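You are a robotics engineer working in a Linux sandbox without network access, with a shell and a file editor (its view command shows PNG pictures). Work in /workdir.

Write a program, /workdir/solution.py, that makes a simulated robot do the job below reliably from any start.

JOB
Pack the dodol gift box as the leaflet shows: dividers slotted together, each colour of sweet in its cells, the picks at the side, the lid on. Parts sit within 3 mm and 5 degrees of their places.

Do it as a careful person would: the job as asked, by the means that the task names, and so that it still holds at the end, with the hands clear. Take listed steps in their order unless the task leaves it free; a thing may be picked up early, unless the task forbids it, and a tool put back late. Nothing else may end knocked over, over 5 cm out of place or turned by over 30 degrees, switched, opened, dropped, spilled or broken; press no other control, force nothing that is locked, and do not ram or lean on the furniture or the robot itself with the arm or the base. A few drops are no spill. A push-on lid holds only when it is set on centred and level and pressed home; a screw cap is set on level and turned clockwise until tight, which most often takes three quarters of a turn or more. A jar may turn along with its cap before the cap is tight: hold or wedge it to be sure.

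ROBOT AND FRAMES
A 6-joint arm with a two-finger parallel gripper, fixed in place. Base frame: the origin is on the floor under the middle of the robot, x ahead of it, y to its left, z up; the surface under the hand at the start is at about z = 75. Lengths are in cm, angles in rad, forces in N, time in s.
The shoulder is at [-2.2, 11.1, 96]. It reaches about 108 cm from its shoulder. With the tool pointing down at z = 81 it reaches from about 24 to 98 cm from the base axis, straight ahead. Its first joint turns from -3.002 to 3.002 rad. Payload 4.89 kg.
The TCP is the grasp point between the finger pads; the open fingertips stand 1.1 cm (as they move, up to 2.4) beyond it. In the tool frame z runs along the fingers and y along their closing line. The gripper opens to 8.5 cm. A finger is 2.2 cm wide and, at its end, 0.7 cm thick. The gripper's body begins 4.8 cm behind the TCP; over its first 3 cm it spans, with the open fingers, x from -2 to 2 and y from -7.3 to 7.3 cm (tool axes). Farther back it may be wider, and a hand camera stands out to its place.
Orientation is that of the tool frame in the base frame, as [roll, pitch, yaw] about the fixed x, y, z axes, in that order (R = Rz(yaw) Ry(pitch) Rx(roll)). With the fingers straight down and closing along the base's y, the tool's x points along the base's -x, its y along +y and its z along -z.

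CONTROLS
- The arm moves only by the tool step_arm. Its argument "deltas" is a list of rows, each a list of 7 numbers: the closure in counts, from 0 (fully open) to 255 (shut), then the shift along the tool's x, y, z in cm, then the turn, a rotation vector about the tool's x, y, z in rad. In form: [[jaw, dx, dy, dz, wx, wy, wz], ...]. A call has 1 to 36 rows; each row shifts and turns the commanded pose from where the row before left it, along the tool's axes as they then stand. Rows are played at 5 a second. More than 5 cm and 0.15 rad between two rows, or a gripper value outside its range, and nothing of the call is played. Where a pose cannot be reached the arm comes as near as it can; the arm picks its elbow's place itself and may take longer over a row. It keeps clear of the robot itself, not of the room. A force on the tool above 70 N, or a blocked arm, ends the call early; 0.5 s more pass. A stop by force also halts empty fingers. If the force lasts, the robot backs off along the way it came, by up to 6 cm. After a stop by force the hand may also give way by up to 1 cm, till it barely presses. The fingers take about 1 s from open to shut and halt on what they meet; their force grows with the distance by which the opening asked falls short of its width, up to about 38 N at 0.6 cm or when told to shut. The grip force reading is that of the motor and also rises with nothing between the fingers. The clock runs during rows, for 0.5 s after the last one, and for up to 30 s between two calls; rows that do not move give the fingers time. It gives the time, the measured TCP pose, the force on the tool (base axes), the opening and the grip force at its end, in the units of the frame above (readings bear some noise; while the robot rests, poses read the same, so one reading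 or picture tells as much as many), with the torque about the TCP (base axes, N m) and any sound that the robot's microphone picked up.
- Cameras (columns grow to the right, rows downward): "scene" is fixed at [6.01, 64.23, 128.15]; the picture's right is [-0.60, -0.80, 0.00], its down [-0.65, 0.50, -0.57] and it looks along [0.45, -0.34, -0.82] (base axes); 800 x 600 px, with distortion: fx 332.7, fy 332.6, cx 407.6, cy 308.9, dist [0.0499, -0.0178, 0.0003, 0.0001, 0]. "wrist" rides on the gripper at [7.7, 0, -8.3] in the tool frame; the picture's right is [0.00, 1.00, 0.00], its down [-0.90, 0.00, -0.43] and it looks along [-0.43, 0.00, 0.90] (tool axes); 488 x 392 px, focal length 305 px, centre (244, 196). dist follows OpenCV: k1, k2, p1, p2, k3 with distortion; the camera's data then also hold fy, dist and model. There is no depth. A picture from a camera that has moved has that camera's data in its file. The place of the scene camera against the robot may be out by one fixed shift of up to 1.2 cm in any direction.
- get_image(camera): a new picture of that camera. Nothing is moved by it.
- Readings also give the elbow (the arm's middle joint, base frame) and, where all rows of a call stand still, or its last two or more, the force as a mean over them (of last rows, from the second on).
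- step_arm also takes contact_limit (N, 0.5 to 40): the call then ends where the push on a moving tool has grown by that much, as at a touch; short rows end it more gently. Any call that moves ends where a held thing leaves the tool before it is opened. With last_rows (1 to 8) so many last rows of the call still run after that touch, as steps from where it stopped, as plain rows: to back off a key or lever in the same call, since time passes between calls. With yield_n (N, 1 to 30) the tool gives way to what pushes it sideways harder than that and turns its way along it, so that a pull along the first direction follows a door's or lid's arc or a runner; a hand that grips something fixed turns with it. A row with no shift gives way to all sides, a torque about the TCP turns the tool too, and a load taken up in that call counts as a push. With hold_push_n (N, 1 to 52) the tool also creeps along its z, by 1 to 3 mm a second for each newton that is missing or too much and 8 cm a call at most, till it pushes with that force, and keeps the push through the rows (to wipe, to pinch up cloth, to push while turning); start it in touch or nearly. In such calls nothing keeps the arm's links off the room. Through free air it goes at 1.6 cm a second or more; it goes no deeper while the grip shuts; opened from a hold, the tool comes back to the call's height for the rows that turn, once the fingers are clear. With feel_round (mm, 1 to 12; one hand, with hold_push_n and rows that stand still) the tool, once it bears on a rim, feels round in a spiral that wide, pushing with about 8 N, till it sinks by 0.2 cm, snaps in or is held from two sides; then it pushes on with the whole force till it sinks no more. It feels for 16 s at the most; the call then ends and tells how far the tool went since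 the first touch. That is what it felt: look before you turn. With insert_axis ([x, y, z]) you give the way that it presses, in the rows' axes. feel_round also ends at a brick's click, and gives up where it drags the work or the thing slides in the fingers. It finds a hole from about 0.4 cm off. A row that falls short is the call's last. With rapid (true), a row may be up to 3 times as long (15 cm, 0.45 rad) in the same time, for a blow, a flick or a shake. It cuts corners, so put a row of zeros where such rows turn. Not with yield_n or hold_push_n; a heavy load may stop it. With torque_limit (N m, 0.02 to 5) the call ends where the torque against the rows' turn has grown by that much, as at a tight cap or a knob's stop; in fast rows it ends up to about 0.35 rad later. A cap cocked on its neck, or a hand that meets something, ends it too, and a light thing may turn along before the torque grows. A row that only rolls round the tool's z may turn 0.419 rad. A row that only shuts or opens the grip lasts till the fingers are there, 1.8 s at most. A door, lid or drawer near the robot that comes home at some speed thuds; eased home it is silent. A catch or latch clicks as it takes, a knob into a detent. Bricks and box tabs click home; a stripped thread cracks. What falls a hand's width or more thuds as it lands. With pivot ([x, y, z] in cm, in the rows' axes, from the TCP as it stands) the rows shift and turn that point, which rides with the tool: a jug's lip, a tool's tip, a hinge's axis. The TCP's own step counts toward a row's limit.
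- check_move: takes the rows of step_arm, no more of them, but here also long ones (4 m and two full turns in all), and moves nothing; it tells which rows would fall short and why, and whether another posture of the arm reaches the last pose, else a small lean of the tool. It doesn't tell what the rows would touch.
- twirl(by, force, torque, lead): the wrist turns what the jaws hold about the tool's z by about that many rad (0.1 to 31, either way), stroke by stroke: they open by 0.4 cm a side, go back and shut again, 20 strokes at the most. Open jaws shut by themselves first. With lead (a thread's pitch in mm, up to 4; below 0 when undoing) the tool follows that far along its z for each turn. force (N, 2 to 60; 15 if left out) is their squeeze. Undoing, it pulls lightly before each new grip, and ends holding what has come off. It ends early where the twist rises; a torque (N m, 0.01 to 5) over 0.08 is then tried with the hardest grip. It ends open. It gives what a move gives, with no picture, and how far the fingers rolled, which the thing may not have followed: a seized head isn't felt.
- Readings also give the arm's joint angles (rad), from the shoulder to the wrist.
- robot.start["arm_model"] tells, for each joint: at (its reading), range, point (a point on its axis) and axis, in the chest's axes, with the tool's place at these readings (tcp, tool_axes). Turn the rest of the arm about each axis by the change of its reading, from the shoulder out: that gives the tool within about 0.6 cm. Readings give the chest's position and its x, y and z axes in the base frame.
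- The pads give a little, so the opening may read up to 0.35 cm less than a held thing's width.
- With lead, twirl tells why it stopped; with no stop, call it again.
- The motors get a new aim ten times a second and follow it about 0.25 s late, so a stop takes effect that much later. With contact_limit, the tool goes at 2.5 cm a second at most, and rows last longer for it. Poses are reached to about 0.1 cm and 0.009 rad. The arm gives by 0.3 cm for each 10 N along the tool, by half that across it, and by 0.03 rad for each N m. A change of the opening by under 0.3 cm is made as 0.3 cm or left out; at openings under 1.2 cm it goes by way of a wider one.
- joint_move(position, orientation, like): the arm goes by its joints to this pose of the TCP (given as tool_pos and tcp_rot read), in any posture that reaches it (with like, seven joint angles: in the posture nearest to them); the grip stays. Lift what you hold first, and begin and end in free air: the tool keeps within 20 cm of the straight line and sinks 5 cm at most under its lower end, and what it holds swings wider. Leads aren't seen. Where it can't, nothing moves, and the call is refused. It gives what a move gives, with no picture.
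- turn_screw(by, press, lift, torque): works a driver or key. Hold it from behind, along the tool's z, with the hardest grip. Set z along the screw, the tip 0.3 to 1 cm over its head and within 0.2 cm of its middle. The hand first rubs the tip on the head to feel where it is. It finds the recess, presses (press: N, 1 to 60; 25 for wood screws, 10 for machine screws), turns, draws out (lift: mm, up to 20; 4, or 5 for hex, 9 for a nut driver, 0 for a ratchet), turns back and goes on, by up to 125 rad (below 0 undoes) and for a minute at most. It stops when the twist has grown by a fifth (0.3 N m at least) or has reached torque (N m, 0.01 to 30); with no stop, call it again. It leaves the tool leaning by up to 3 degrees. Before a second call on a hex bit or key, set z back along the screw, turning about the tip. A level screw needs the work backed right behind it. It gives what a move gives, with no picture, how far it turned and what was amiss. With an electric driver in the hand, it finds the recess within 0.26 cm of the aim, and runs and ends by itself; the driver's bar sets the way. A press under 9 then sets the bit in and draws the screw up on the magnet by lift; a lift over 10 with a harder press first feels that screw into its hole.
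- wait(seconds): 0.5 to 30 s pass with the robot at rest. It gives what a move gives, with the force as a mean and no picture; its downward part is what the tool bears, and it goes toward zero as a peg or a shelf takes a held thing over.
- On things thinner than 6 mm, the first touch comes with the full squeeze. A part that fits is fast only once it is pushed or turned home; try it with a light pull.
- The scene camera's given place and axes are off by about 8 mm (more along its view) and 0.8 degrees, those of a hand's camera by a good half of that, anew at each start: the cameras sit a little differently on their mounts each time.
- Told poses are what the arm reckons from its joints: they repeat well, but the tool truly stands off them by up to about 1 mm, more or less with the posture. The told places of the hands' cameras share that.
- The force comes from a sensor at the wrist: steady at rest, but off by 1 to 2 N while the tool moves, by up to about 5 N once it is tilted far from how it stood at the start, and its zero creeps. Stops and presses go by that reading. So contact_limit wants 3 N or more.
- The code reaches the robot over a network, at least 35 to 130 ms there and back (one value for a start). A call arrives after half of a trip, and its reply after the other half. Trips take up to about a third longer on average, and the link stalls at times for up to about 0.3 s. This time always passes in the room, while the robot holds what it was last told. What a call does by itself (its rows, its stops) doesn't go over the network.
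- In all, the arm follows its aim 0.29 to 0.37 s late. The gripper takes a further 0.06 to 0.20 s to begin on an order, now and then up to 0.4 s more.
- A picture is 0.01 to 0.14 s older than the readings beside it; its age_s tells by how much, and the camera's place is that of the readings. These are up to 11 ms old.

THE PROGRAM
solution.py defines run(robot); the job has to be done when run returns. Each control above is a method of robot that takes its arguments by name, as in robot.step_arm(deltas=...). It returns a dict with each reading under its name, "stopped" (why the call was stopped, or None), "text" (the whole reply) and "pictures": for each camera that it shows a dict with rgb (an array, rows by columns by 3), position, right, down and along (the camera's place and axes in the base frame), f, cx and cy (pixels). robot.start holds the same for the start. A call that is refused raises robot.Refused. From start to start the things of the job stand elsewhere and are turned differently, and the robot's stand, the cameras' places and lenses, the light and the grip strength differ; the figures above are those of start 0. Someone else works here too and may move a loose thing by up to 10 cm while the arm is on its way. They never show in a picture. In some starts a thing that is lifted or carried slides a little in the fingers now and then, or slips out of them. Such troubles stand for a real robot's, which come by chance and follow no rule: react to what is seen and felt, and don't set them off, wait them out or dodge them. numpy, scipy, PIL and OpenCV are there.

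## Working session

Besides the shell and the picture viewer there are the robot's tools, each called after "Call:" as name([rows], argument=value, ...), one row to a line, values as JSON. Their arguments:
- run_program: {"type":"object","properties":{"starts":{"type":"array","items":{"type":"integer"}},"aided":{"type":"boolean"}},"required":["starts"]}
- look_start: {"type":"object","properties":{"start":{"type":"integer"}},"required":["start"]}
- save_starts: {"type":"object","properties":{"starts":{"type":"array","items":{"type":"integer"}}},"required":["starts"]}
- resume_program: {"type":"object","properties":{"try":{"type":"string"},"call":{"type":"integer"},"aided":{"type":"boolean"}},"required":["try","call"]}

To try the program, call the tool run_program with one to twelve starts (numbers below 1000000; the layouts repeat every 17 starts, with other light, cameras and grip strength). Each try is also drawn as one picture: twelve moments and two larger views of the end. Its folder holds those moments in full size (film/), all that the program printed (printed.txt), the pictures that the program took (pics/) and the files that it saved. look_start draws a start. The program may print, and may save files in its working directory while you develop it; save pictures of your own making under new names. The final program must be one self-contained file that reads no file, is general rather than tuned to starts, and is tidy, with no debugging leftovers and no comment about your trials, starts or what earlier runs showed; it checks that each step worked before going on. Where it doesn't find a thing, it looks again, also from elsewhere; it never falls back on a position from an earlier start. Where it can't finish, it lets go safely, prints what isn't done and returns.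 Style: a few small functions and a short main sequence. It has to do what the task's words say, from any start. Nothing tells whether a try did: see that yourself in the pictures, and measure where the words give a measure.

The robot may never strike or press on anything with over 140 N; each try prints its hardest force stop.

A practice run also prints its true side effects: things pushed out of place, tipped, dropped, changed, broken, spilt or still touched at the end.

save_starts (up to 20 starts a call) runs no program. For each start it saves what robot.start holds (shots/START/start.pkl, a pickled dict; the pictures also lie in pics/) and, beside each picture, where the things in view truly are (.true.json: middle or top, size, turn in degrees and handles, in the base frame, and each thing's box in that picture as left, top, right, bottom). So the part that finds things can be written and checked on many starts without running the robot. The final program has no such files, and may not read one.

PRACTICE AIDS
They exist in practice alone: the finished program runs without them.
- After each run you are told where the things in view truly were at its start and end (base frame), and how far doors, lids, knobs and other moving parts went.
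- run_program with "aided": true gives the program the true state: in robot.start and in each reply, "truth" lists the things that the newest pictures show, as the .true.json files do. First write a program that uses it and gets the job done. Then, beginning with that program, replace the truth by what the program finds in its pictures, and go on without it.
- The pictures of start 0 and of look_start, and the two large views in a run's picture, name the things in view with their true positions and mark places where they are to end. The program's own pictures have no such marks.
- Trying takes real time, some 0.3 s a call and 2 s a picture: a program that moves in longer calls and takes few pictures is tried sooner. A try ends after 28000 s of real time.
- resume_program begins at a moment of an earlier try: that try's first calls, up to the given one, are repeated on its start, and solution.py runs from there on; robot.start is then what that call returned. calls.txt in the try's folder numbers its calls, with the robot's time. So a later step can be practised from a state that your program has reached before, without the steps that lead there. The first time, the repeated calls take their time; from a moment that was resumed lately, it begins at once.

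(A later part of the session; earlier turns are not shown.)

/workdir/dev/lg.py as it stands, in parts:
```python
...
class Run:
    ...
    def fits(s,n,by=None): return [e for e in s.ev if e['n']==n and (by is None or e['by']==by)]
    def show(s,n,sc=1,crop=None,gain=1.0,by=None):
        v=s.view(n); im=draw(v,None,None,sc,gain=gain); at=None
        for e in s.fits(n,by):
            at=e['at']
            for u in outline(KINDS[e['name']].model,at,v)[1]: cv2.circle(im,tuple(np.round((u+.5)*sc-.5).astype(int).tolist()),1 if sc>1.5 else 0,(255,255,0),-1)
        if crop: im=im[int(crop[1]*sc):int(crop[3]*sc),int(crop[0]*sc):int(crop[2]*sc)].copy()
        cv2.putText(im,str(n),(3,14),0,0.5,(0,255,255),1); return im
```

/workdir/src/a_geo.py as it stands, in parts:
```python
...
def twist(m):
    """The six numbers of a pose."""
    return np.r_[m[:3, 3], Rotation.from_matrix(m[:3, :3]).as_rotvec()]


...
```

View /workdir/start0/pics/000_scene.png

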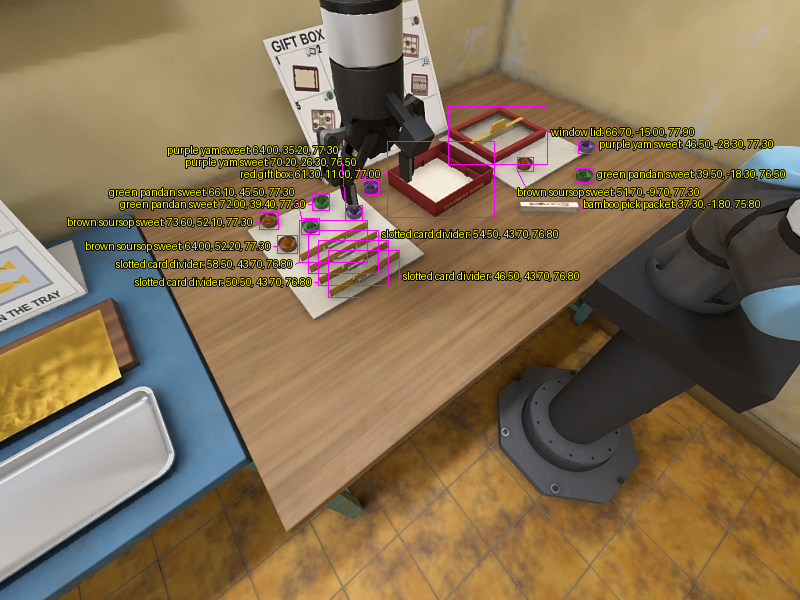

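```bash
cd /workdir && for s in 1 2 3 5 6 7; do echo "=== $s"; grep -v "  fit " runs/012_start$s/log.txt | head -50 | cut -c1-220; done
```

```text
=== 1
[21] survey lid 64,-18 0.95; divider 48,44 0.92; divider 52,44 0.90; divider 60,44 0.88; divider 56,44 0.86; divider 64,-20 0.56; packet  42,-4 0.97; packet  90,1 0.65; packet  83,29 0.59; brown s 53,-6 0.73; brown s 74,
[30] feel short 0.03 z 4.13 F [0.7, 0.6, 0.0]
[31] grip 255 gap 0.29 19.8N t 88.1 [47.37, 43.39, 79.12]
[33] pick divider with slots up held (0.75 -0.04 -3.27 | -0.1 -0.1 -179.9)
[40] settle off 0.96
[42] feel short 0.10 z 3.71 F [0.4, 0.4, 0.2]
[45] pack DONE divider with slots up ===========
[54] feel short 0.09 z 4.09 F [0.4, 0.9, 0.2]
[55] grip 255 gap 0.32 20.2N t 133.4 [51.35, 43.23, 79.1]
[57] pick divider with slots up held (0.82 -0.04 -3.30 | 0.1 0.4 -180.0)
[65] settle off 0.92
[69] settle off 0.82
[71]   STOP stopped in row 5: the force on the tool changed by as much a t 160.8 [60.9, 16.06, 82.04] F [0.5, 0.6, 0.2] T [-0.08, 0.07, 0.01] gap 0.29
[71] feel short 3.25 z 7.04 F [0.5, 0.6, 0.2]
[74]   STOP stopped in row 14: the force on the tool changed by as much  t 166.2 [60.81, 16.05, 78.89] F [0.0, 0.9, 0.7] T [-0.13, 0.03, 0.01] gap 0.29
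[74] feel short 0.11 z 3.89 F [0.0, 0.9, 0.7]
[77] pack DONE divider with slots up ===========
[86] feel short 0.12 z 4.22 F [0.4, 0.8, 0.3]
[87] grip 255 gap 0.29 20.7N t 187.4 [55.31, 43.2, 79.23]
[89] pick divider with slots down held (0.81 -0.04 -3.37 | -0.0 -0.1 -179.9)
[94] settle off 0.99
[100] settle off 0.73
[103] settle off 0.67
[109] settle off 0.94
[117] settle off 0.38
[118]   STOP stopped in row 11: the force on the tool changed by as much  t 236.1 [59.23, 12.04, 80.41] F [0.4, 0.4, 0.4] T [-0.07, 0.04, 0.0] gap 0.29
[118] feel short 1.55 z 5.41 F [0.4, 0.4, 0.4]
[122] settle off 0.18
[125] settle off 0.87
[128] settle off 0.68
[131] settle off 0.83
[134] settle off 0.54
[135]   STOP stopped in row 11: the force on the tool changed by as much  t 257.0 [59.17, 12.09, 80.4] F [0.2, 0.9, -0.3] T [-0.13, 0.03, -0.01] gap 0.29
[135] feel short 1.53 z 5.40 F [0.2, 0.9, -0.3]
[143] settle off 0.95
[149] settle off 0.59
[152] settle off 0.56
[157] settle off 0.48
[160] settle off 0.42
[161] feel short 0.09 z 3.96 F [0.3, 2.0, 4.2]
[164] pack DONE divider with slots down ===========
[173] feel short 0.08 z 4.24 F [0.6, 1.3, -0.1]
[174] grip 255 gap 0.29 20.6N t 315.3 [59.24, 43.04, 79.24]
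[176] pick divider with slots down held (0.80 -0.04 -3.34 | 0.2 0.3 -179.9)
[186] settle off 0.68
[189] settle off 1.00
[198] settle off 2.05
[205] settle off 0.86
[213] settle off 0.94
[214]   STOP stopped in row 6: the force on the tool changed by as much a t 376.9 [64.65, 12.8, 82.01] F [0.5, 0.4, 0.0] T [-0.08, 0.06, 0.02] gap 0.29
=== 2
[21] survey lid 80,-16 0.93; divider 66,43 0.95; divider 62,44 0.91; divider 70,43 0.88; divider 74,43 0.88; divider 81,-14 0.57; packet  45,-10 0.97; packet  88,37 0.75; packet  86,50 0.73; brown s 79,52 0.74; brown s 8
[30] feel short 0.03 z 4.01 F [0.2, 0.1, 0.6]
[31] grip 255 gap 0.28 23.8N t 88.8 [61.45, 42.77, 79.06]
[33] pick divider with slots up held (0.91 -0.07 -3.35 | -0.1 0.4 -0.2)
[38] settle off 0.73
[42] settle off 0.79
[44] settle off 0.44
[46] feel short 0.08 z 3.78 F [-0.2, 0.1, 0.6]
[49] pack DONE divider with slots up ===========
[58] feel short 0.18 z 4.09 F [0.3, 0.5, 0.5]
[59] grip 255 gap 0.28 23.7N t 135.2 [65.59, 42.73, 79.08]
[61] pick divider with slots up held (0.98 -0.04 -3.34 | -0.2 -0.3 0.2)
[67] settle off 0.61
[69] feel short 0.05 z 3.83 F [0.1, 0.3, 0.6]
[72] pack DONE divider with slots up ===========
[81] feel short 0.10 z 4.10 F [-0.4, 0.0, 0.6]
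[82] grip 255 gap 0.28 24.4N t 177.2 [69.44, 42.74, 79.09]
[84] pick divider with slots down held (0.98 -0.06 -3.34 | 0.0 -0.1 -0.0)
[90] settle off 0.66
[94] settle off 0.34
[103] settle off 1.14
[106] settle off 0.64
[109] settle off 0.75
[110]   STOP stopped in row 5: the force on the tool changed by as much a t 219.0 [69.53, 15.16, 82.12] F [-0.3, 0.5, 0.7] T [-0.08, -0.05, -0.03] gap 0.28
[110] feel short 3.28 z 7.12 F [-0.3, 0.5, 0.7]
[117] settle off 0.82
[126] settle off 3.01
[130] settle off 0.82
[135] settle off 0.43
[138] settle off 0.57
[139]   STOP stopped in row 12: the force on the tool changed by as much  t 257.3 [69.59, 15.15, 80.27] F [-0.4, 0.5, 0.4] T [-0.06, -0.05, 0.0] gap 0.28
[139] feel short 1.43 z 5.27 F [-0.4, 0.5, 0.4]
[144] settle off 0.51
[147] settle off 0.36
[150] settle off 0.65
[156] settle off 0.68
[159] settle off 0.31
[160]   STOP stopped in row 3: the force on the tool changed by as much a t 282.0 [69.37, 15.23, 82.6] F [-0.2, 0.3, 0.3] T [-0.02, -0.03, 0.01] gap 0.28
[160] feel short 3.76 z 7.60 F [-0.2, 0.3, 0.3]
[165] settle off 0.72
[174] settle off 1.94
[179] settle off 0.45
[183] settle off 0.86
[187] settle off 0.91
[188]   STOP stopped in row 3: the force on the tool changed by as much a t 317.0 [69.48, 15.26, 82.63] F [-0.1, 0.3, 0.2] T [-0.06, -0.02, -0.02] gap 0.28
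[188] feel short 3.79 z 7.63 F [-0.1, 0.3, 0.2]
[194] settle off 0.98
[197] settle off 0.97
[202] settle off 0.89
[205] settle off 0.25
=== 3
[21] survey lid 75,-21 0.94; divider 57,39 0.88; divider 61,39 0.86; divider 69,39 0.78; divider 65,39 0.73; divider 75,-19 0.56; packet  51,-7 0.96; packet  69,-12 0.65; packet  59,-15 0.53; brown s 61,-12 0.72; brown s
[30] feel short 0.01 z 4.07 F [0.3, 0.1, 0.4]
[31] grip 255 gap 0.28 27.5N t 88.5 [56.36, 37.93, 79.08]
[33] pick divider with slots up held (0.64 0.02 -3.27 | -0.5 0.0 -179.9)
[37] settle off 0.61
[39] feel short 0.10 z 3.85 F [0.0, 0.5, 0.3]
[42] pack DONE divider with slots up ===========
[51] feel short 0.14 z 4.24 F [0.3, 0.2, 0.3]
[52] grip 255 gap 0.33 28.0N t 129.7 [60.26, 37.97, 79.25]
[54] pick divider with slots up held (0.62 0.01 -3.41 | -0.4 -0.0 -179.9)
[58] settle off 1.00
[63] settle off 0.73
[65] feel short 0.08 z 3.85 F [0.2, 0.4, 0.5]
[68] pack DONE divider with slots up ===========
[77] feel short 0.13 z 4.18 F [0.6, 0.5, -0.1]
[78] grip 255 gap 0.33 28.4N t 174.9 [64.18, 37.98, 79.22]
[80] pick divider with slots down held (0.58 0.00 -3.40 | 0.3 0.1 180.0)
[88] settle off 0.85
[91] settle off 0.33
[100] settle off 2.46
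[105] settle off 0.54
[112] settle off 0.56
[113]   STOP stopped in row 4: the force on the tool changed by as much a t 227.6 [74.01, 5.36, 82.3] F [0.6, 0.5, -0.1] T [-0.06, 0.09, 0.01] gap 0.28
[113] feel short 3.40 z 7.30 F [0.6, 0.5, -0.1]
[119] settle off 0.58
[125] settle off 0.64
[128] settle off 0.31
[134] settle off 0.78
[139] settle off 0.70
[140]   STOP stopped in row 5: the force on the tool changed by as much a t 261.0 [74.04, 5.36, 82.17] F [0.4, 0.4, -0.3] T [-0.05, 0.06, 0.01] gap 0.28
[140] feel short 3.27 z 7.17 F [0.4, 0.4, -0.3]
[150] settle off 2.18
[154] settle off 0.80
[157] settle off 0.82
[160] settle off 0.91
[164] settle off 0.56
[165]   STOP stopped in row 5: the force on the tool changed by as much a t 291.4 [74.04, 5.44, 82.2] F [-0.2, 0.2, 0.0] T [-0.03, -0.04, 0.02] gap 0.28
[165] feel short 3.30 z 7.20 F [-0.2, 0.2, 0.0]
[175] settle off 0.92
[179] settle off 0.96
[183] settle off 0.82
[192] settle off 1.88
[201] settle off 2.72
[202]   STOP stopped in row 5: the force on the tool changed by as much a t 339.8 [73.97, 5.43, 82.05] F [0.5, 0.4, -0.1] T [-0.06, 0.08, 0.01] gap 0.28
[202] feel short 3.16 z 7.05 F [0.5, 0.4, -0.1]
[206] settle off 0.66
[212] settle off 0.55
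[215] settle off 0.96
[224] settle off 3.01
[229] settle off 0.83
=== 5
[21] survey lid 65,-12 0.94; divider 47,52 0.94; divider 51,52 0.94; divider 55,52 0.89; divider 59,52 0.88; divider 65,-14 0.63; packet  41,-4 0.99; packet  51,2 0.61; packet  89,22 0.57; brown s 72,60 0.75; brown s 53,
[30] feel short 0.15 z 4.27 F [1.1, 0.2, 1.1]
[31] grip 255 gap 0.27 17.4N t 87.8 [46.98, 51.57, 79.27]
[33] pick divider with slots up held (0.78 0.02 -3.36 | -0.2 0.3 179.9)
[44] settle off 2.28
[53] settle off 2.31
[57] settle off 0.41
[62] settle off 0.45
[70] settle off 0.92
[71]   STOP stopped in row 4: the force on the tool changed by as much a t 152.4 [50.89, 18.39, 82.26] F [-0.2, 0.7, 0.1] T [-0.09, -0.02, 0.01] gap 0.27
[71] feel short 3.40 z 7.26 F [-0.2, 0.7, 0.1]
[79] settle off 0.84
[85] settle off 0.88
[93] settle off 0.62
[97] settle off 0.78
[106] settle off 1.97
[107] feel short 0.14 z 3.95 F [-0.1, 0.4, 2.9]
[110] pack DONE divider with slots up ===========
[119] feel short 0.14 z 4.01 F [-0.7, 0.3, 0.5]
[120] grip 255 gap 0.27 17.4N t 222.7 [50.84, 51.61, 79.08]
[122] pick divider with slots up held (0.71 0.01 -3.26 | -0.6 -0.0 179.7)
[127] settle off 0.52
[131] settle off 0.44
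[134] settle off 0.65
[137] settle off 0.55
[140] settle off 0.98
[141]   STOP stopped in row 5: the force on the tool changed by as much a t 259.0 [55.92, 20.84, 82.12] F [0.2, 0.2, 0.2] T [-0.02, 0.03, 0.02] gap 0.27
[141] feel short 3.35 z 7.12 F [0.2, 0.2, 0.2]
[145] settle off 0.71
[149] settle off 0.73
[153] settle off 0.66
[156] settle off 0.61
[159] settle off 0.41
[160]   STOP stopped in row 6: the force on the tool changed by as much a t 281.0 [55.99, 20.92, 81.74] F [1.6, -0.2, -0.6] T [0.05, 0.22, 0.0] gap 0.27
[160] feel short 2.98 z 6.74 F [1.6, -0.2, -0.6]
[164] settle off 0.50
[167] settle off 0.63
[173] settle off 0.66
[180] settle off 0.98
[189] settle off 2.25
[190]   STOP stopped in row 8: the force on the tool changed by as much a t 320.1 [55.95, 20.9, 81.16] F [-0.2, 0.0, 0.2] T [0.02, -0.02, 0.01] gap 0.32
[190] feel short 2.39 z 6.16 F [-0.2, 0.0, 0.2]
[194] settle off 0.79
[200] settle off 0.65
[203] settle off 0.99
[208] settle off 0.85
[217] settle off 1.27
[218]   STOP stopped in row 11: the force on the tool changed by as much  t 357.1 [55.95, 20.82, 80.42] F [0.0, 0.0, 1.8] T [0.0, -0.02, 0.01] gap 0.32
[218] feel short 1.66 z 5.42 F [0.0, 0.0, 1.8]
[228] settle off 1.17
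=== 6
[21] survey lid 75,-1 0.93; divider 57,59 0.91; divider 61,59 0.91; divider 65,59 0.88; divider 69,59 0.83; divider 76,0 0.60; packet  41,5 0.97; packet  72,18 0.92; packet  60,-13 0.56; brown s 72,70 0.72; brown s 59,11
[30] feel short 0.11 z 4.06 F [0.2, -0.4, 0.4]
[31] grip 255 gap 0.32 15.2N t 89.7 [56.65, 57.84, 79.08]
[33] pick divider with slots up held (1.08 -0.03 -3.33 | 0.2 0.2 179.8)
[39] settle off 0.46
[46] settle off 0.48
[49] settle off 0.73
[52] settle off 0.86
[59] settle off 0.68
[60]   STOP stopped in row 11: the force on the tool changed by as much  t 136.1 [77.29, 26.57, 80.51] F [-0.2, -0.5, 0.7] T [0.07, -0.04, 0.02] gap 0.28
[60] feel short 1.69 z 5.51 F [-0.2, -0.5, 0.7]
[65] settle off 0.81
[74] settle off 0.39
[78] settle off 0.91
[87] settle off 1.41
[90] settle off 0.87
[91]   STOP stopped in row 11: the force on the tool changed by as much  t 178.1 [77.29, 26.68, 80.28] F [0.3, -0.6, 0.8] T [0.11, 0.09, 0.03] gap 0.28
[91] feel short 1.45 z 5.28 F [0.3, -0.6, 0.8]
[101] settle off 2.03
[104] settle off 0.39
[109] settle off 0.71
[115] settle off 0.76
[119] settle off 0.95
[120]   STOP stopped in row 11: the force on the tool changed by as much  t 217.0 [77.28, 26.61, 80.47] F [-0.7, -0.6, 0.7] T [0.09, -0.09, 0.03] gap 0.28
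[120] feel short 1.64 z 5.47 F [-0.7, -0.6, 0.7]
[128] settle off 0.96
[133] settle off 0.99
[137] settle off 0.94
[144] settle off 0.31
[149] settle off 0.54
[150]   STOP stopped in row 10: the force on the tool changed by as much  t 257.4 [77.28, 26.52, 80.47] F [-0.1, -0.5, 1.2] T [0.07, -0.01, 0.02] gap 0.28
[150] feel short 1.65 z 5.47 F [-0.1, -0.5, 1.2]
[158] settle off 0.41
[161] settle off 0.59
[165] settle off 0.73
[174] settle off 0.90
[177] settle off 0.46
[178]   STOP stopped in row 11: the force on the tool changed by as much  t 294.9 [77.26, 26.5, 80.46] F [-0.7, -1.2, 0.7] T [0.16, -0.1, 0.0] gap 0.28
[178] feel short 1.64 z 5.46 F [-0.7, -1.2, 0.7]
[185] settle off 0.75
[193] settle off 0.38
[202] settle off 1.85
[210] settle off 0.36
[217] settle off 0.94
[218]   STOP stopped in row 12: the force on the tool changed by as much  t 350.8 [77.27, 26.53, 80.29] F [0.0, -0.2, 0.1] T [0.01, 0.0, -0.01] gap 0.28
[218] feel short 1.46 z 5.29 F [0.0, -0.2, 0.1]
[219] MISHAP in pack the divider with slots up does not go in
[234] survey lid 75,-1 0.93; packet  41,5 0.97; packet  72,18 0.92; packet  60,-13 0.56; brown s 72,70 0.72; brown s 59,11 0.68; brown s 80,70 0.67; brown s 76,-12 0.37; green s 81,61 0.68; green s 72,63 0.66; green s 55
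[243] feel short 0.06 z 3.96 F [0.2, -0.5, 0.9]
[244] grip 255 gap 0.32 15.5N t 398.8 [60.71, 57.98, 78.99]
=== 7
[21] survey lid 76,1 0.92; divider 57,59 0.91; divider 61,59 0.90; divider 65,59 0.88; divider 69,59 0.87; divider 77,3 0.63; packet  47,4 0.99; packet  61,11 0.67; packet  75,-7 0.67; brown s 76,69 0.69; brown s 84,66 0
[30] feel short 0.10 z 4.21 F [0.0, 0.0, 0.3]
[31] grip 255 gap 0.27 27.2N t 86.1 [56.47, 57.95, 79.14]
[33] pick divider with slots up held (0.86 0.09 -3.29 | -0.3 0.0 179.6)
[38] settle off 0.48
[42] settle off 0.72
[44]   STOP stopped in row 11: the force on the tool changed by as much  t 109.1 [73.31, 29.62, 80.3] F [0.2, 0.8, -0.1] T [-0.12, 0.03, -0.02] gap 0.27
[44] feel short 1.51 z 5.30 F [0.2, 0.8, -0.1]
[49] settle off 0.89
[52] settle off 0.70
[55] settle off 0.68
[57] feel short 0.13 z 3.74 F [0.1, 0.3, 0.9]
[60] pack DONE divider with slots up ===========
[69] feel short 0.18 z 4.14 F [0.0, 0.4, 0.8]
[70] grip 255 gap 0.27 27.2N t 146.4 [60.42, 57.79, 79.14]
[72] pick divider with slots up held (0.99 0.08 -3.36 | 0.4 -0.2 179.6)
[82] settle off 0.68
[91] settle off 1.55
[94] settle off 0.56
[97] settle off 0.51
[104] settle off 0.95
[105]   STOP stopped in row 4: the force on the tool changed by as much a t 197.7 [67.65, 29.23, 82.36] F [0.2, 0.2, 0.9] T [0.04, 0.05, -0.01] gap 0.27
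[105] feel short 3.50 z 7.36 F [0.2, 0.2, 0.9]
[112] settle off 0.99
[121] settle off 0.64
[129] settle off 0.51
[133] settle off 0.85
[136] settle off 0.35
[137]   STOP stopped in row 4: the force on the tool changed by as much a t 237.5 [67.66, 29.29, 82.28] F [-0.6, -0.1, -0.4] T [0.04, -0.09, -0.01] gap 0.27
[137] feel short 3.43 z 7.28 F [-0.6, -0.1, -0.4]
[141] settle off 0.70
[144] settle off 0.88
[153] settle off 1.60
[158] settle off 0.75
[162] settle off 0.96
[163]   STOP stopped in row 4: the force on the tool changed by as much a t 268.5 [67.63, 29.29, 82.15] F [0.3, -0.5, 0.8] T [0.08, 0.05, 0.0] gap 0.27
[163] feel short 3.30 z 7.15 F [0.3, -0.5, 0.8]
[167] settle off 0.38
[170] settle off 0.58
[176] settle off 0.73
[179] settle off 0.79
[184] settle off 0.54
[185]   STOP stopped in row 10: the force on the tool changed by as much  t 294.8 [67.67, 29.05, 80.45] F [0.1, 0.5, 0.1] T [-0.06, 0.03, -0.01] gap 0.27
[185] feel short 1.60 z 5.45 F [0.1, 0.5, 0.1]
[190] settle off 0.79
[193] settle off 0.41
[200] settle off 0.45
[203] settle off 0.53
[206] settle off 0.65
[207]   STOP stopped in row 5: the force on the tool changed by as much a t 320.7 [67.66, 29.21, 82.13] F [0.2, -0.1, -0.1] T [0.0, 0.03, -0.02] gap 0.27
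```

```bash
cd /workdir/dev && cat > t14.py <<'E'
from lg import *
ims=[]
for d,stop in (('012_start3',113),('012_start6',60),('012_start7',44),('012_start2',110)):
    R=Run(d); n=max(k for k in R.V if k<stop); print(d,n,[ (e['by'],round(e['sure'],2)) for e in R.fits(n)], twist(R.cam.mount))
    ims.append(R.show(n,2,gain=1.2))
cv2.imwrite('../v.png',np.vstack([np.hstack(ims[:2]),np.hstack(ims[2:])]))
E
rm -f ../v.png; OMP_NUM_THREADS=1 python3 t14.py
```

```text
012_start3 106 [('in_hand', np.float64(0.93)), ('track_box', np.float64(0.79))] [ 0.268  0.146  0.348 -0.003  0.001  0.002]
012_start6 53 [('in_hand', np.float64(0.78)), ('track_box', np.float64(0.8))] [-0.517 -0.199  0.395  0.003  0.005  0.005]
012_start7 43 [('in_hand', np.float64(0.94)), ('track_box', np.float64(0.85))] [ 0.117 -0.556 -0.179  0.002 -0.01   0.005]
012_start2 107 [('in_hand', np.float64(0.93)), ('track_box', np.float64(0.8))] [-0.253 -0.253 -0.272  0.002 -0.004  0.003]
```

View /workdir/v.png

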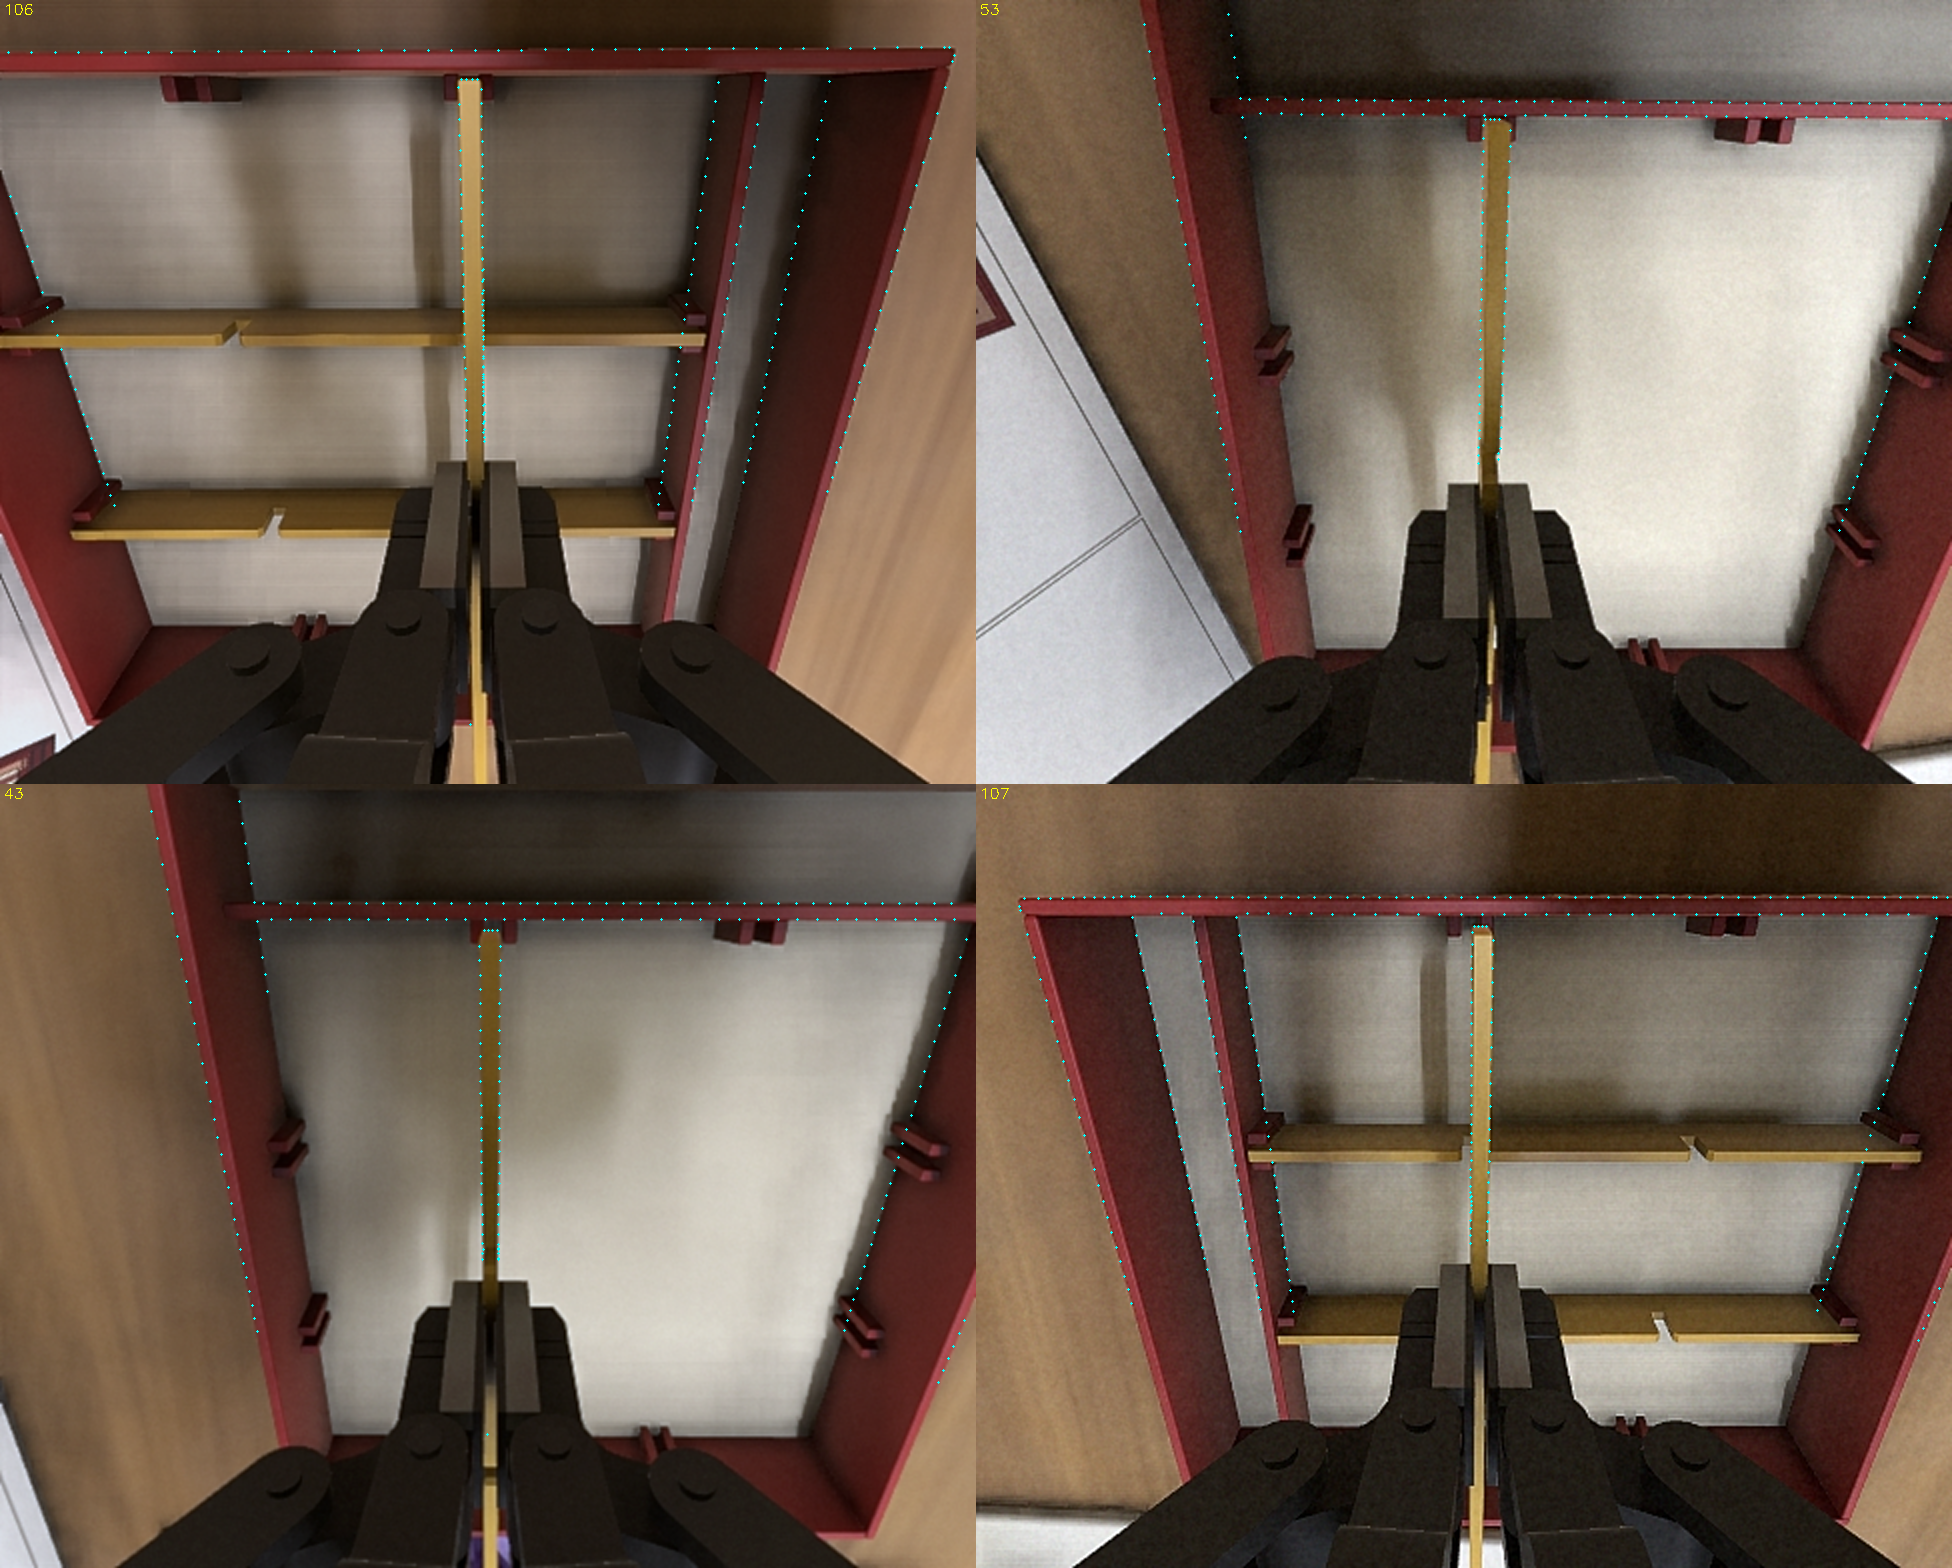

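```bash
cd /workdir && for s in 1 2 3 4 5 6 7 8; do echo "=== $s"; grep -E "MISHAP|left the tool|SOUND|DONE" runs/012_start$s/log.txt | grep -v "^.*PRINT" | cut -c1-170 | awk '{ if ($0 ~ /DONE/) printf "%s%s ", $1, substr($4,1,3); else print "\n" $0 }'; echo; done; grep -c . runs/011_start0/printed.txt; grep -E "left the|SOUND" runs/011_start0/printed.txt runs/011_start0/log.txt 2>/dev/null| cut -c1-200
```

```text
=== 1
[45]div [77]div [164]div 
[352] MISHAP in pack the divider with slots down does not go in

[535] MISHAP in pack the divider with slots down does not go in

[558] MISHAP in pick no divider with slots down was found
[593]bro [626]bro 
[660] MISHAP in pack the brown sweet does not sit right

[684] MISHAP in pick the fingers met something beside the brown sweet

[708] MISHAP in pick the fingers met something beside the brown sweet
[758]gre 
[769]   STOP stopped in row 7: the held thing left the tool; the commande t 1229.1 [64.11, 48.14, 84.49] F [0.7, 1.3, 0.2] T [-0.19, 0.12, -0.01] gap 3.46

[769] MISHAP in pick a move was stopped
[817]gre [839]gre [876]pur [900]pur [933]pur [966]pac [991]lid 
=== 2
[49]div [72]div 
[237] MISHAP in pack the divider with slots down does not go in

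[447] MISHAP in pack the divider with slots down does not go in

[474] MISHAP in pick no divider with slots down was found

[502] MISHAP in pick no divider with slots down was found

[531] MISHAP in pick it is out of reach

[558] MISHAP in pick no divider with slots down was found
[594]bro 
[623]   STOP stopped in row 4: the held thing left the tool; the commande t 963.5 [66.71, 15.93, 82.84] F [-0.6, 0.5, -0.5] T [-0.09, -0.07, -0.02] gap 3.44

[623] MISHAP in settle a move was stopped

[647] MISHAP in pick the fingers met something beside the brown sweet

[671] MISHAP in pick the fingers met something beside the brown sweet

[695] MISHAP in pick the fingers met something beside the brown sweet

[719] MISHAP in pick the fingers met something beside the brown sweet

[743] MISHAP in pick the fingers met something beside the brown sweet

[873] MISHAP in pack the green sweet does not go in

[897] MISHAP in pick the fingers met something beside the green sweet

[921] MISHAP in pick the fingers met something beside the green sweet

[945] MISHAP in pick the fingers met something beside the green sweet

[969] MISHAP in pick the fingers met something beside the green sweet

[993] MISHAP in pick the fingers met something beside the green sweet

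[1017] MISHAP in pick the fingers met something beside the green sweet

[1041] MISHAP in pick the fingers met something beside the green sweet

[1065] MISHAP in pick the fingers met something beside the green sweet

[1192] MISHAP in pack the purple sweet does not go in

[1323] MISHAP in pack the purple sweet does not go in

[1463] MISHAP in pack the purple sweet does not go in
[1503]pur 
[1507] MISHAP in pick no purple sweet was found
[1558]pur [1580]pac [1605]lid 
=== 3
[42]div [68]div 
[262] MISHAP in pack the divider with slots down does not go in

[482] MISHAP in pack the divider with slots down does not go in

[718] MISHAP in pack the divider with slots down does not go in

[932] MISHAP in pack the divider with slots down does not go in

[966] MISHAP in pick no divider with slots down was found

[991] MISHAP in pick the fingers missed the divider with slots down
[1026]bro 
[1142] MISHAP in pack the brown sweet does not go in

[1284] MISHAP in pack the brown sweet does not go in

[1308] MISHAP in pick the fingers met something beside the brown sweet

[1332] MISHAP in pick the fingers met something beside the brown sweet

[1356] MISHAP in pick the fingers met something beside the brown sweet

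[1381] MISHAP in pick the fingers missed the brown sweet

[1406] MISHAP in pick the fingers missed the green sweet

[1544] MISHAP in pack the green sweet does not go in

[1692] MISHAP in pack the green sweet does not go in

[1822] MISHAP in pack the green sweet does not go in

[1849] MISHAP in pick the green sweet is not in the fingers

[1874] MISHAP in pick the fingers missed the green sweet
[1913]gre [1947]pur 
[1969] MISHAP in pack the purple sweet does not sit right

[2027] MISHAP in pack the purple sweet does not go in

[2046] MISHAP in pick no purple sweet was found

[2065] MISHAP in pick no purple sweet was found

[2084] MISHAP in pick no purple sweet was found

[2103] MISHAP in pick no purple sweet was found

[2153] MISHAP in pack the packet of picks does not sit right

[2177] MISHAP in pick the fingers met something beside the packet of picks

[2201] MISHAP in pick the fingers met something beside the packet of picks

[2270] MISHAP in pack the lid does not go in

[2337] MISHAP in pack the lid does not go in

[2401] MISHAP in pack the lid does not go in

=== 4
[45]div [68]div [111]div [174]div [194]bro [251]bro [304]bro [328]gre [359]gre [418]gre [452]pur [474]pur [499]pur [524]pac [547]lid 
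=== 5
[110]div 
[277] MISHAP in pack the divider with slots up does not go in

[308] MISHAP in pick no divider with slots up was found

[514] MISHAP in pack the divider with slots up does not go in
[573]div [623]div [658]bro [679]bro [701]bro [721]gre [741]gre 
[751] MISHAP in pick the fingers missed the green sweet
[787]gre 
[802] MISHAP in pack the purple sweet is not to be seen in the fingers

[826] MISHAP in pick the fingers met something beside the purple sweet

[850] MISHAP in pick the fingers met something beside the purple sweet

[874] MISHAP in pick the fingers met something beside the purple sweet

[898] MISHAP in pick the fingers met something beside the purple sweet

[922] MISHAP in pick the fingers met something beside the purple sweet

[946] MISHAP in pick the fingers met something beside the purple sweet

[970] MISHAP in pick the fingers met something beside the purple sweet

[994] MISHAP in pick the fingers met something beside the purple sweet
[1031]pac [1097]lid 
=== 6

[219] MISHAP in pack the divider with slots up does not go in

[400] MISHAP in pack the divider with slots up does not go in

[435] MISHAP in pick no divider with slots up was found

[470] MISHAP in pick no divider with slots up was found

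[505] MISHAP in pick no divider with slots up was found

[540] MISHAP in pick no divider with slots up was found

[617] MISHAP in pack the divider with slots down does not go in

[697] MISHAP in pack the divider with slots down does not go in

[732] MISHAP in pick no divider with slots down was found

[757] MISHAP in pick it is out of reach

[932] MISHAP in pack the divider with slots down does not go in

[954] MISHAP in pick the divider with slots down is no longer there
[990]bro 
[1008]   STOP stopped in row 11: the held thing left the tool; the command t 1513.4 [71.49, 68.89, 87.12] F [-0.4, -0.9, 0.7] T [0.13, -0.06, -0.02] gap 3.4

[1008] MISHAP in pick a move was stopped

[1063]   STOP stopped in row 8: the held thing left the tool; the commande t 1602.9 [38.12, 30.06, 85.36] F [-0.4, -0.5, -0.2] T [0.07, -0.05, -0.03] gap 3.4

[1063] MISHAP in pick a move was stopped

[1088] MISHAP in pick the fingers missed the brown sweet
[1123]bro 
[1214] MISHAP in pack the green sweet does not go in

[1299] MISHAP in pack the green sweet does not go in

[1387]   STOP stopped in row 5: the held thing left the tool; the commande t 2063.7 [84.85, 24.64, 79.88] F [-0.4, -0.7, 0.1] T [0.07, -0.04, 0.0] gap 3.6

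[1389] MISHAP in pack the green sweet is not in the fingers

[1413] MISHAP in pick the fingers met something beside the green sweet

[1448] MISHAP in pack the green sweet does not sit right

[1472] MISHAP in pick the fingers met something beside the green sweet

[1497] MISHAP in pick the fingers missed the green sweet

[1522] MISHAP in pick the fingers missed the green sweet

[1547] MISHAP in pick the fingers missed the green sweet

[1568] MISHAP in pick a move was stopped

[1589] MISHAP in pick a move was stopped

[1610] MISHAP in pick a move was stopped

[1631] MISHAP in pick a move was stopped

[1652] MISHAP in pick a move was stopped

[1673] MISHAP in pick a move was stopped

[1694] MISHAP in pick a move was stopped

[1715] MISHAP in pick a move was stopped

[1736] MISHAP in pick a move was stopped
[1786]pac 
[1871] MISHAP in pack the box is not where it was

[2016] MISHAP in pack the lid does not go in

[2160] MISHAP in pack the lid does not go in

=== 7
[60]div 
[246] MISHAP in pack the divider with slots up does not go in

[463] MISHAP in pack the divider with slots up does not go in

[699] MISHAP in pack the divider with slots up does not go in

[790] MISHAP in pack the divider with slots down does not go in

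[861] MISHAP in pack the divider with slots down does not go in

[892] MISHAP in pick no divider with slots down was found

[996] MISHAP in pack the divider with slots down does not go in

[1027] MISHAP in pick no divider with slots down was found

[1058] MISHAP in pick no divider with slots down was found
[1096]bro 
[1164] MISHAP in pack the brown sweet does not go in

[1188] MISHAP in pick the fingers met something beside the brown sweet

[1212] MISHAP in pick the fingers met something beside the brown sweet

[1236] MISHAP in pick the fingers met something beside the brown sweet

[1260] MISHAP in pick the fingers met something beside the brown sweet

[1284] MISHAP in pick the fingers met something beside the brown sweet
[1321]gre 
[1364] MISHAP in pack the green sweet does not go in

[1388] MISHAP in pick the fingers met something beside the green sweet

[1412] MISHAP in pick the fingers met something beside the green sweet

[1436] MISHAP in pick the fingers met something beside the green sweet

[1460] MISHAP in pick the fingers met something beside the green sweet

[1484] MISHAP in pick the fingers met something beside the green sweet

[1525] MISHAP in pack the purple sweet does not sit right

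[1587] MISHAP in pack the purple sweet does not go in

[1634] MISHAP in pack the purple sweet is not to be seen in the fingers

[1653] MISHAP in pick no purple sweet was found

[1676] MISHAP in pick no purple sweet was found

[1699] MISHAP in pick no purple sweet was found

[1722] MISHAP in pick no purple sweet was found

[1741] MISHAP in pick no purple sweet was found

[1760] MISHAP in pick no purple sweet was found

[1806] MISHAP in pack the packet of picks does not sit right

[1833] MISHAP in pick no packet of picks was found

[1860] MISHAP in pick no packet of picks was found

[1892] MISHAP in pack the box is not where it was

[1907] MISHAP in survey the box is not to be seen

[1922] MISHAP in survey the box is not to be seen

=== 8
[62]div [98]div [267]div [306]div [344]bro 
[361]   STOP stopped in row 3: the held thing left the tool; the commande t 550.0 [68.5, 62.61, 81.25] F [0.1, 1.1, 0.3] T [-0.15, 0.07, -0.02] gap 3.4

[361] MISHAP in pick a move was stopped

[392] MISHAP in pick the fingers missed the brown sweet

[423] MISHAP in pick the fingers missed the brown sweet

[454] MISHAP in pick the fingers missed the brown sweet

[486]   STOP stopped in row 3: the held thing left the tool; the commande t 716.9 [68.44, 62.84, 81.13] F [0.1, 0.8, -0.2] T [-0.09, 0.05, -0.01] gap 3.4

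[486] MISHAP in pick a move was stopped
[559]bro [591]gre [624]gre 
[634] MISHAP in pick the fingers missed the green sweet
[671]gre [699]pur [722]pur [743]pur [776]pac [802]lid 
8
runs/011_start0/log.txt:[95]   STOP stopped in row 8: the held thing left the tool; the commanded pose is now the measured one [52.91, 28.02, 86.42] F [-0.4, 0.1, -0.7] T [-0.02, -0.06, -0.01] gap 0.0
runs/011_start0/log.txt:[187]   STOP stopped in row 4: the held thing left the tool; the commanded pose is now the measured one [58.42, 42.9, 86.98] F [0.4, -0.3, -1.0] T [0.04, 0.07, 0.0] gap 0.0
runs/011_start0/log.txt:[243]   STOP stopped in row 4: the held thing left the tool; the commanded pose is now the measured one [51.29, -10.14, 87.26] F [0.8, 0.7, -1.5] T [-0.12, 0.14, -0.01] gap 3.4
runs/011_start0/log.txt:[271]   STOP stopped in row 19: the held thing left the tool; the commanded pose is now the measured one [60.29, 13.56, 85.99] F [0.7, 0.3, -0.9] T [-0.06, 0.11, 0.0] gap 3.26
```

```bash
cd /workdir && show(){ awk -v a=$2 -v b=$3 '{n=substr($1,2,length($1)-2)+0; if(n>=a && n<=b) print}' runs/012_start$1/log.txt | cut -c1-200; echo; }; show 1 759 769; show 2 600 623; show 6 995 1008; show 6 1045 1063; show 8 345 361;
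```

```text
[762]   fit measure green sweet [762] 0.70 moved (-0.03 -0.01 0.05 | 0.2 0.5 0.1) at (64.09 48.18 75.78 | -0.2 -0.9 2.0)
[762]   fit measure green sweet [762] 0.70 moved (0.01 0.03 -0.03 | 0.7 0.1 -0.4) at (64.08 48.18 75.79 | -0.0 -0.3 1.9)
[765]   fit pick green sweet [762, 765] 0.66 moved (0.00 -0.04 -0.05 | 0.2 -0.7 0.3) at 
[765]   fit pick green sweet [765] 0.64 moved (-0.01 -0.01 0.00 | 0.0 -0.0 0.0) at 
[767] feel short 0.11 z 4.25 F [0.2, 1.1, 0.4]
[768] grip 152 gap 3.82 8.0N t 1227.4 [64.08, 48.12, 79.25]
[769]   STOP stopped in row 7: the held thing left the tool; the commande t 1229.1 [64.11, 48.14, 84.49] F [0.7, 1.3, 0.2] T [-0.19, 0.12, -0.01] gap 3.46
[769] MISHAP in pick a move was stopped

[602]   fit measure brown sweet [602] 0.71 moved (-0.01 -0.01 -0.02 | -0.2 0.0 0.3) at (78.92 52.10 75.82 | -0.1 -0.7 171.1)
[602]   fit measure brown sweet [602] 0.72 moved (-0.03 -0.01 0.03 | -0.6 0.9 -0.3) at (78.92 52.10 75.81 | 0.3 -0.2 51.1)
[605]   fit pick brown sweet [602, 605] 0.71 moved (0.02 -0.05 0.07 | 0.1 -1.3 -0.6) at 
[605]   fit pick brown sweet [605] 0.70 moved (-0.01 -0.00 0.00 | 0.0 0.0 0.0) at 
[607] feel short 0.08 z 4.23 F [-0.7, 0.5, 0.0]
[608] grip 152 gap 3.76 7.3N t 938.8 [78.82, 52.09, 79.23]
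[610]   fit in_hand brown sweet [610] 0.73 moved (0.09 0.01 -0.02 | 0.6 0.5 0.3) at 
[610] pick brown sweet held (0.05 -0.06 -3.37 | 1.3 0.1 -89.8)
[613]   fit in_hand brown sweet [613] 0.82 moved (0.00 -0.02 -0.02 | -1.2 -0.2 -0.1) at 
[613]   fit track_box box [613] 0.84 moved (0.09 0.03 0.00 | 0.0 0.0 -0.0) at 
[615] settle off 0.81
[616]   fit in_hand brown sweet [616] 0.77 moved (0.01 -0.00 0.03 | 0.5 -0.2 -0.1) at 
[616]   fit track_box box [616] 0.85 moved (-0.01 -0.00 0.00 | 0.0 0.0 0.0) at 
[618] settle off 0.64
[619]   fit in_hand brown sweet [619] 0.77 moved (-0.00 -0.01 0.01 | -0.0 -0.1 0.1) at 
[619]   fit track_box box [619] 0.79 moved (0.03 -0.01 0.00 | 0.0 0.0 -0.0) at 
[621] settle off 0.72
[622]   fit in_hand brown sweet [622] 0.76 moved (0.00 0.01 -0.01 | -0.1 -0.1 -0.0) at 
[622]   fit track_box box [622] 0.81 moved (-0.02 0.01 0.00 | 0.0 0.0 -0.0) at 
[623]   STOP stopped in row 4: the held thing left the tool; the commande t 963.5 [66.71, 15.93, 82.84] F [-0.6, 0.5, -0.5] T [-0.09, -0.07, -0.02] gap 3.44
[623] MISHAP in settle a move was stopped

[995]   fit measure brown sweet [995] 0.74 moved (0.00 0.01 0.00 | 0.5 0.0 -0.2) at (72.42 69.81 75.86 | 0.1 -1.8 -158.7)
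[995]   fit measure brown sweet [995] 0.75 moved (0.00 -0.01 -0.01 | -0.2 -0.0 0.5) at (72.42 69.81 75.86 | -1.3 0.5 81.4)
[1004]   fit pick brown sweet [995, 1004] 0.74 moved (0.03 -0.01 -0.02 | -0.2 0.0 0.3) at 
[1004]   fit pick brown sweet [1004] 0.74 moved (0.00 0.00 -0.00 | -0.0 0.0 -0.0) at 
[1006] feel short 0.06 z 4.20 F [-0.4, -0.8, 1.0]
[1007] grip 152 gap 3.76 7.5N t 1510.6 [72.22, 69.62, 79.22]
[1008]   STOP stopped in row 11: the held thing left the tool; the command t 1513.4 [71.49, 68.89, 87.12] F [-0.4, -0.9, 0.7] T [0.13, -0.06, -0.02] gap 3.4
[1008] MISHAP in pick a move was stopped

[1046]   fit in_hand brown sweet [1046] 0.60 moved (-0.04 0.02 -0.01 | -0.2 0.1 -0.6) at 
[1046] pick brown sweet held (-0.20 -0.04 -3.43 | 11.3 4.3 147.7)
[1050]   STOP stopped in row 11: the force on the tool changed by as much  t 1585.5 [37.8, 29.81, 78.54] F [0.0, -1.2, 0.9] T [0.18, 0.02, 0.01] gap 3.76
[1050] feel short 0.33 z 3.54 F [0.0, -1.2, 0.9]
[1056]   fit measure brown sweet [1056] 0.74 moved (-0.05 -0.03 -0.08 | -0.3 0.4 -0.3) at (38.22 30.03 74.97 | 0.1 -0.3 -172.3)
[1056]   fit measure brown sweet [1056] 0.74 moved (0.09 -0.03 -0.13 | 0.2 -1.0 0.2) at (38.22 30.02 74.98 | -0.3 0.1 67.7)
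[1059]   fit pick brown sweet [1056, 1059] 0.74 moved (0.01 -0.05 0.05 | -0.3 -0.6 -0.3) at 
[1059]   fit pick brown sweet [1059] 0.72 moved (-0.01 -0.01 -0.00 | 0.0 0.0 0.0) at 
[1061] feel short 0.08 z 3.39 F [0.1, -0.6, 0.3]
[1062] grip 152 gap 3.76 7.9N t 1600.8 [38.22, 30.06, 78.39]
[1063]   STOP stopped in row 8: the held thing left the tool; the commande t 1602.9 [38.12, 30.06, 85.36] F [-0.4, -0.5, -0.2] T [0.07, -0.05, -0.03] gap 3.4
[1063] MISHAP in pick a move was stopped

[348]   fit measure brown sweet [348] 0.72 moved (0.00 0.00 0.00 | 0.1 -0.2 0.3) at (69.07 62.23 75.77 | -13.1 31.1 131.2)
[348]   fit measure brown sweet [348] 0.72 moved (0.01 -0.00 -0.01 | -0.2 -0.3 -0.9) at (69.07 62.22 75.78 | -26.5 3.3 13.9)
[357]   fit pick brown sweet [348, 357] 0.72 moved (-0.03 -0.02 0.02 | -0.2 -0.1 0.1) at 
[357]   fit pick brown sweet [357] 0.73 moved (-0.01 0.00 0.00 | -0.0 0.0 -0.0) at 
[359] feel short 0.11 z 4.02 F [0.1, 1.0, 0.1]
[360] grip 152 gap 3.55 3.6N t 549.0 [68.72, 62.79, 79.08]
[361]   STOP stopped in row 3: the held thing left the tool; the commande t 550.0 [68.5, 62.61, 81.25] F [0.1, 1.1, 0.3] T [-0.15, 0.07, -0.02] gap 3.4
[361] MISHAP in pick a move was stopped
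```

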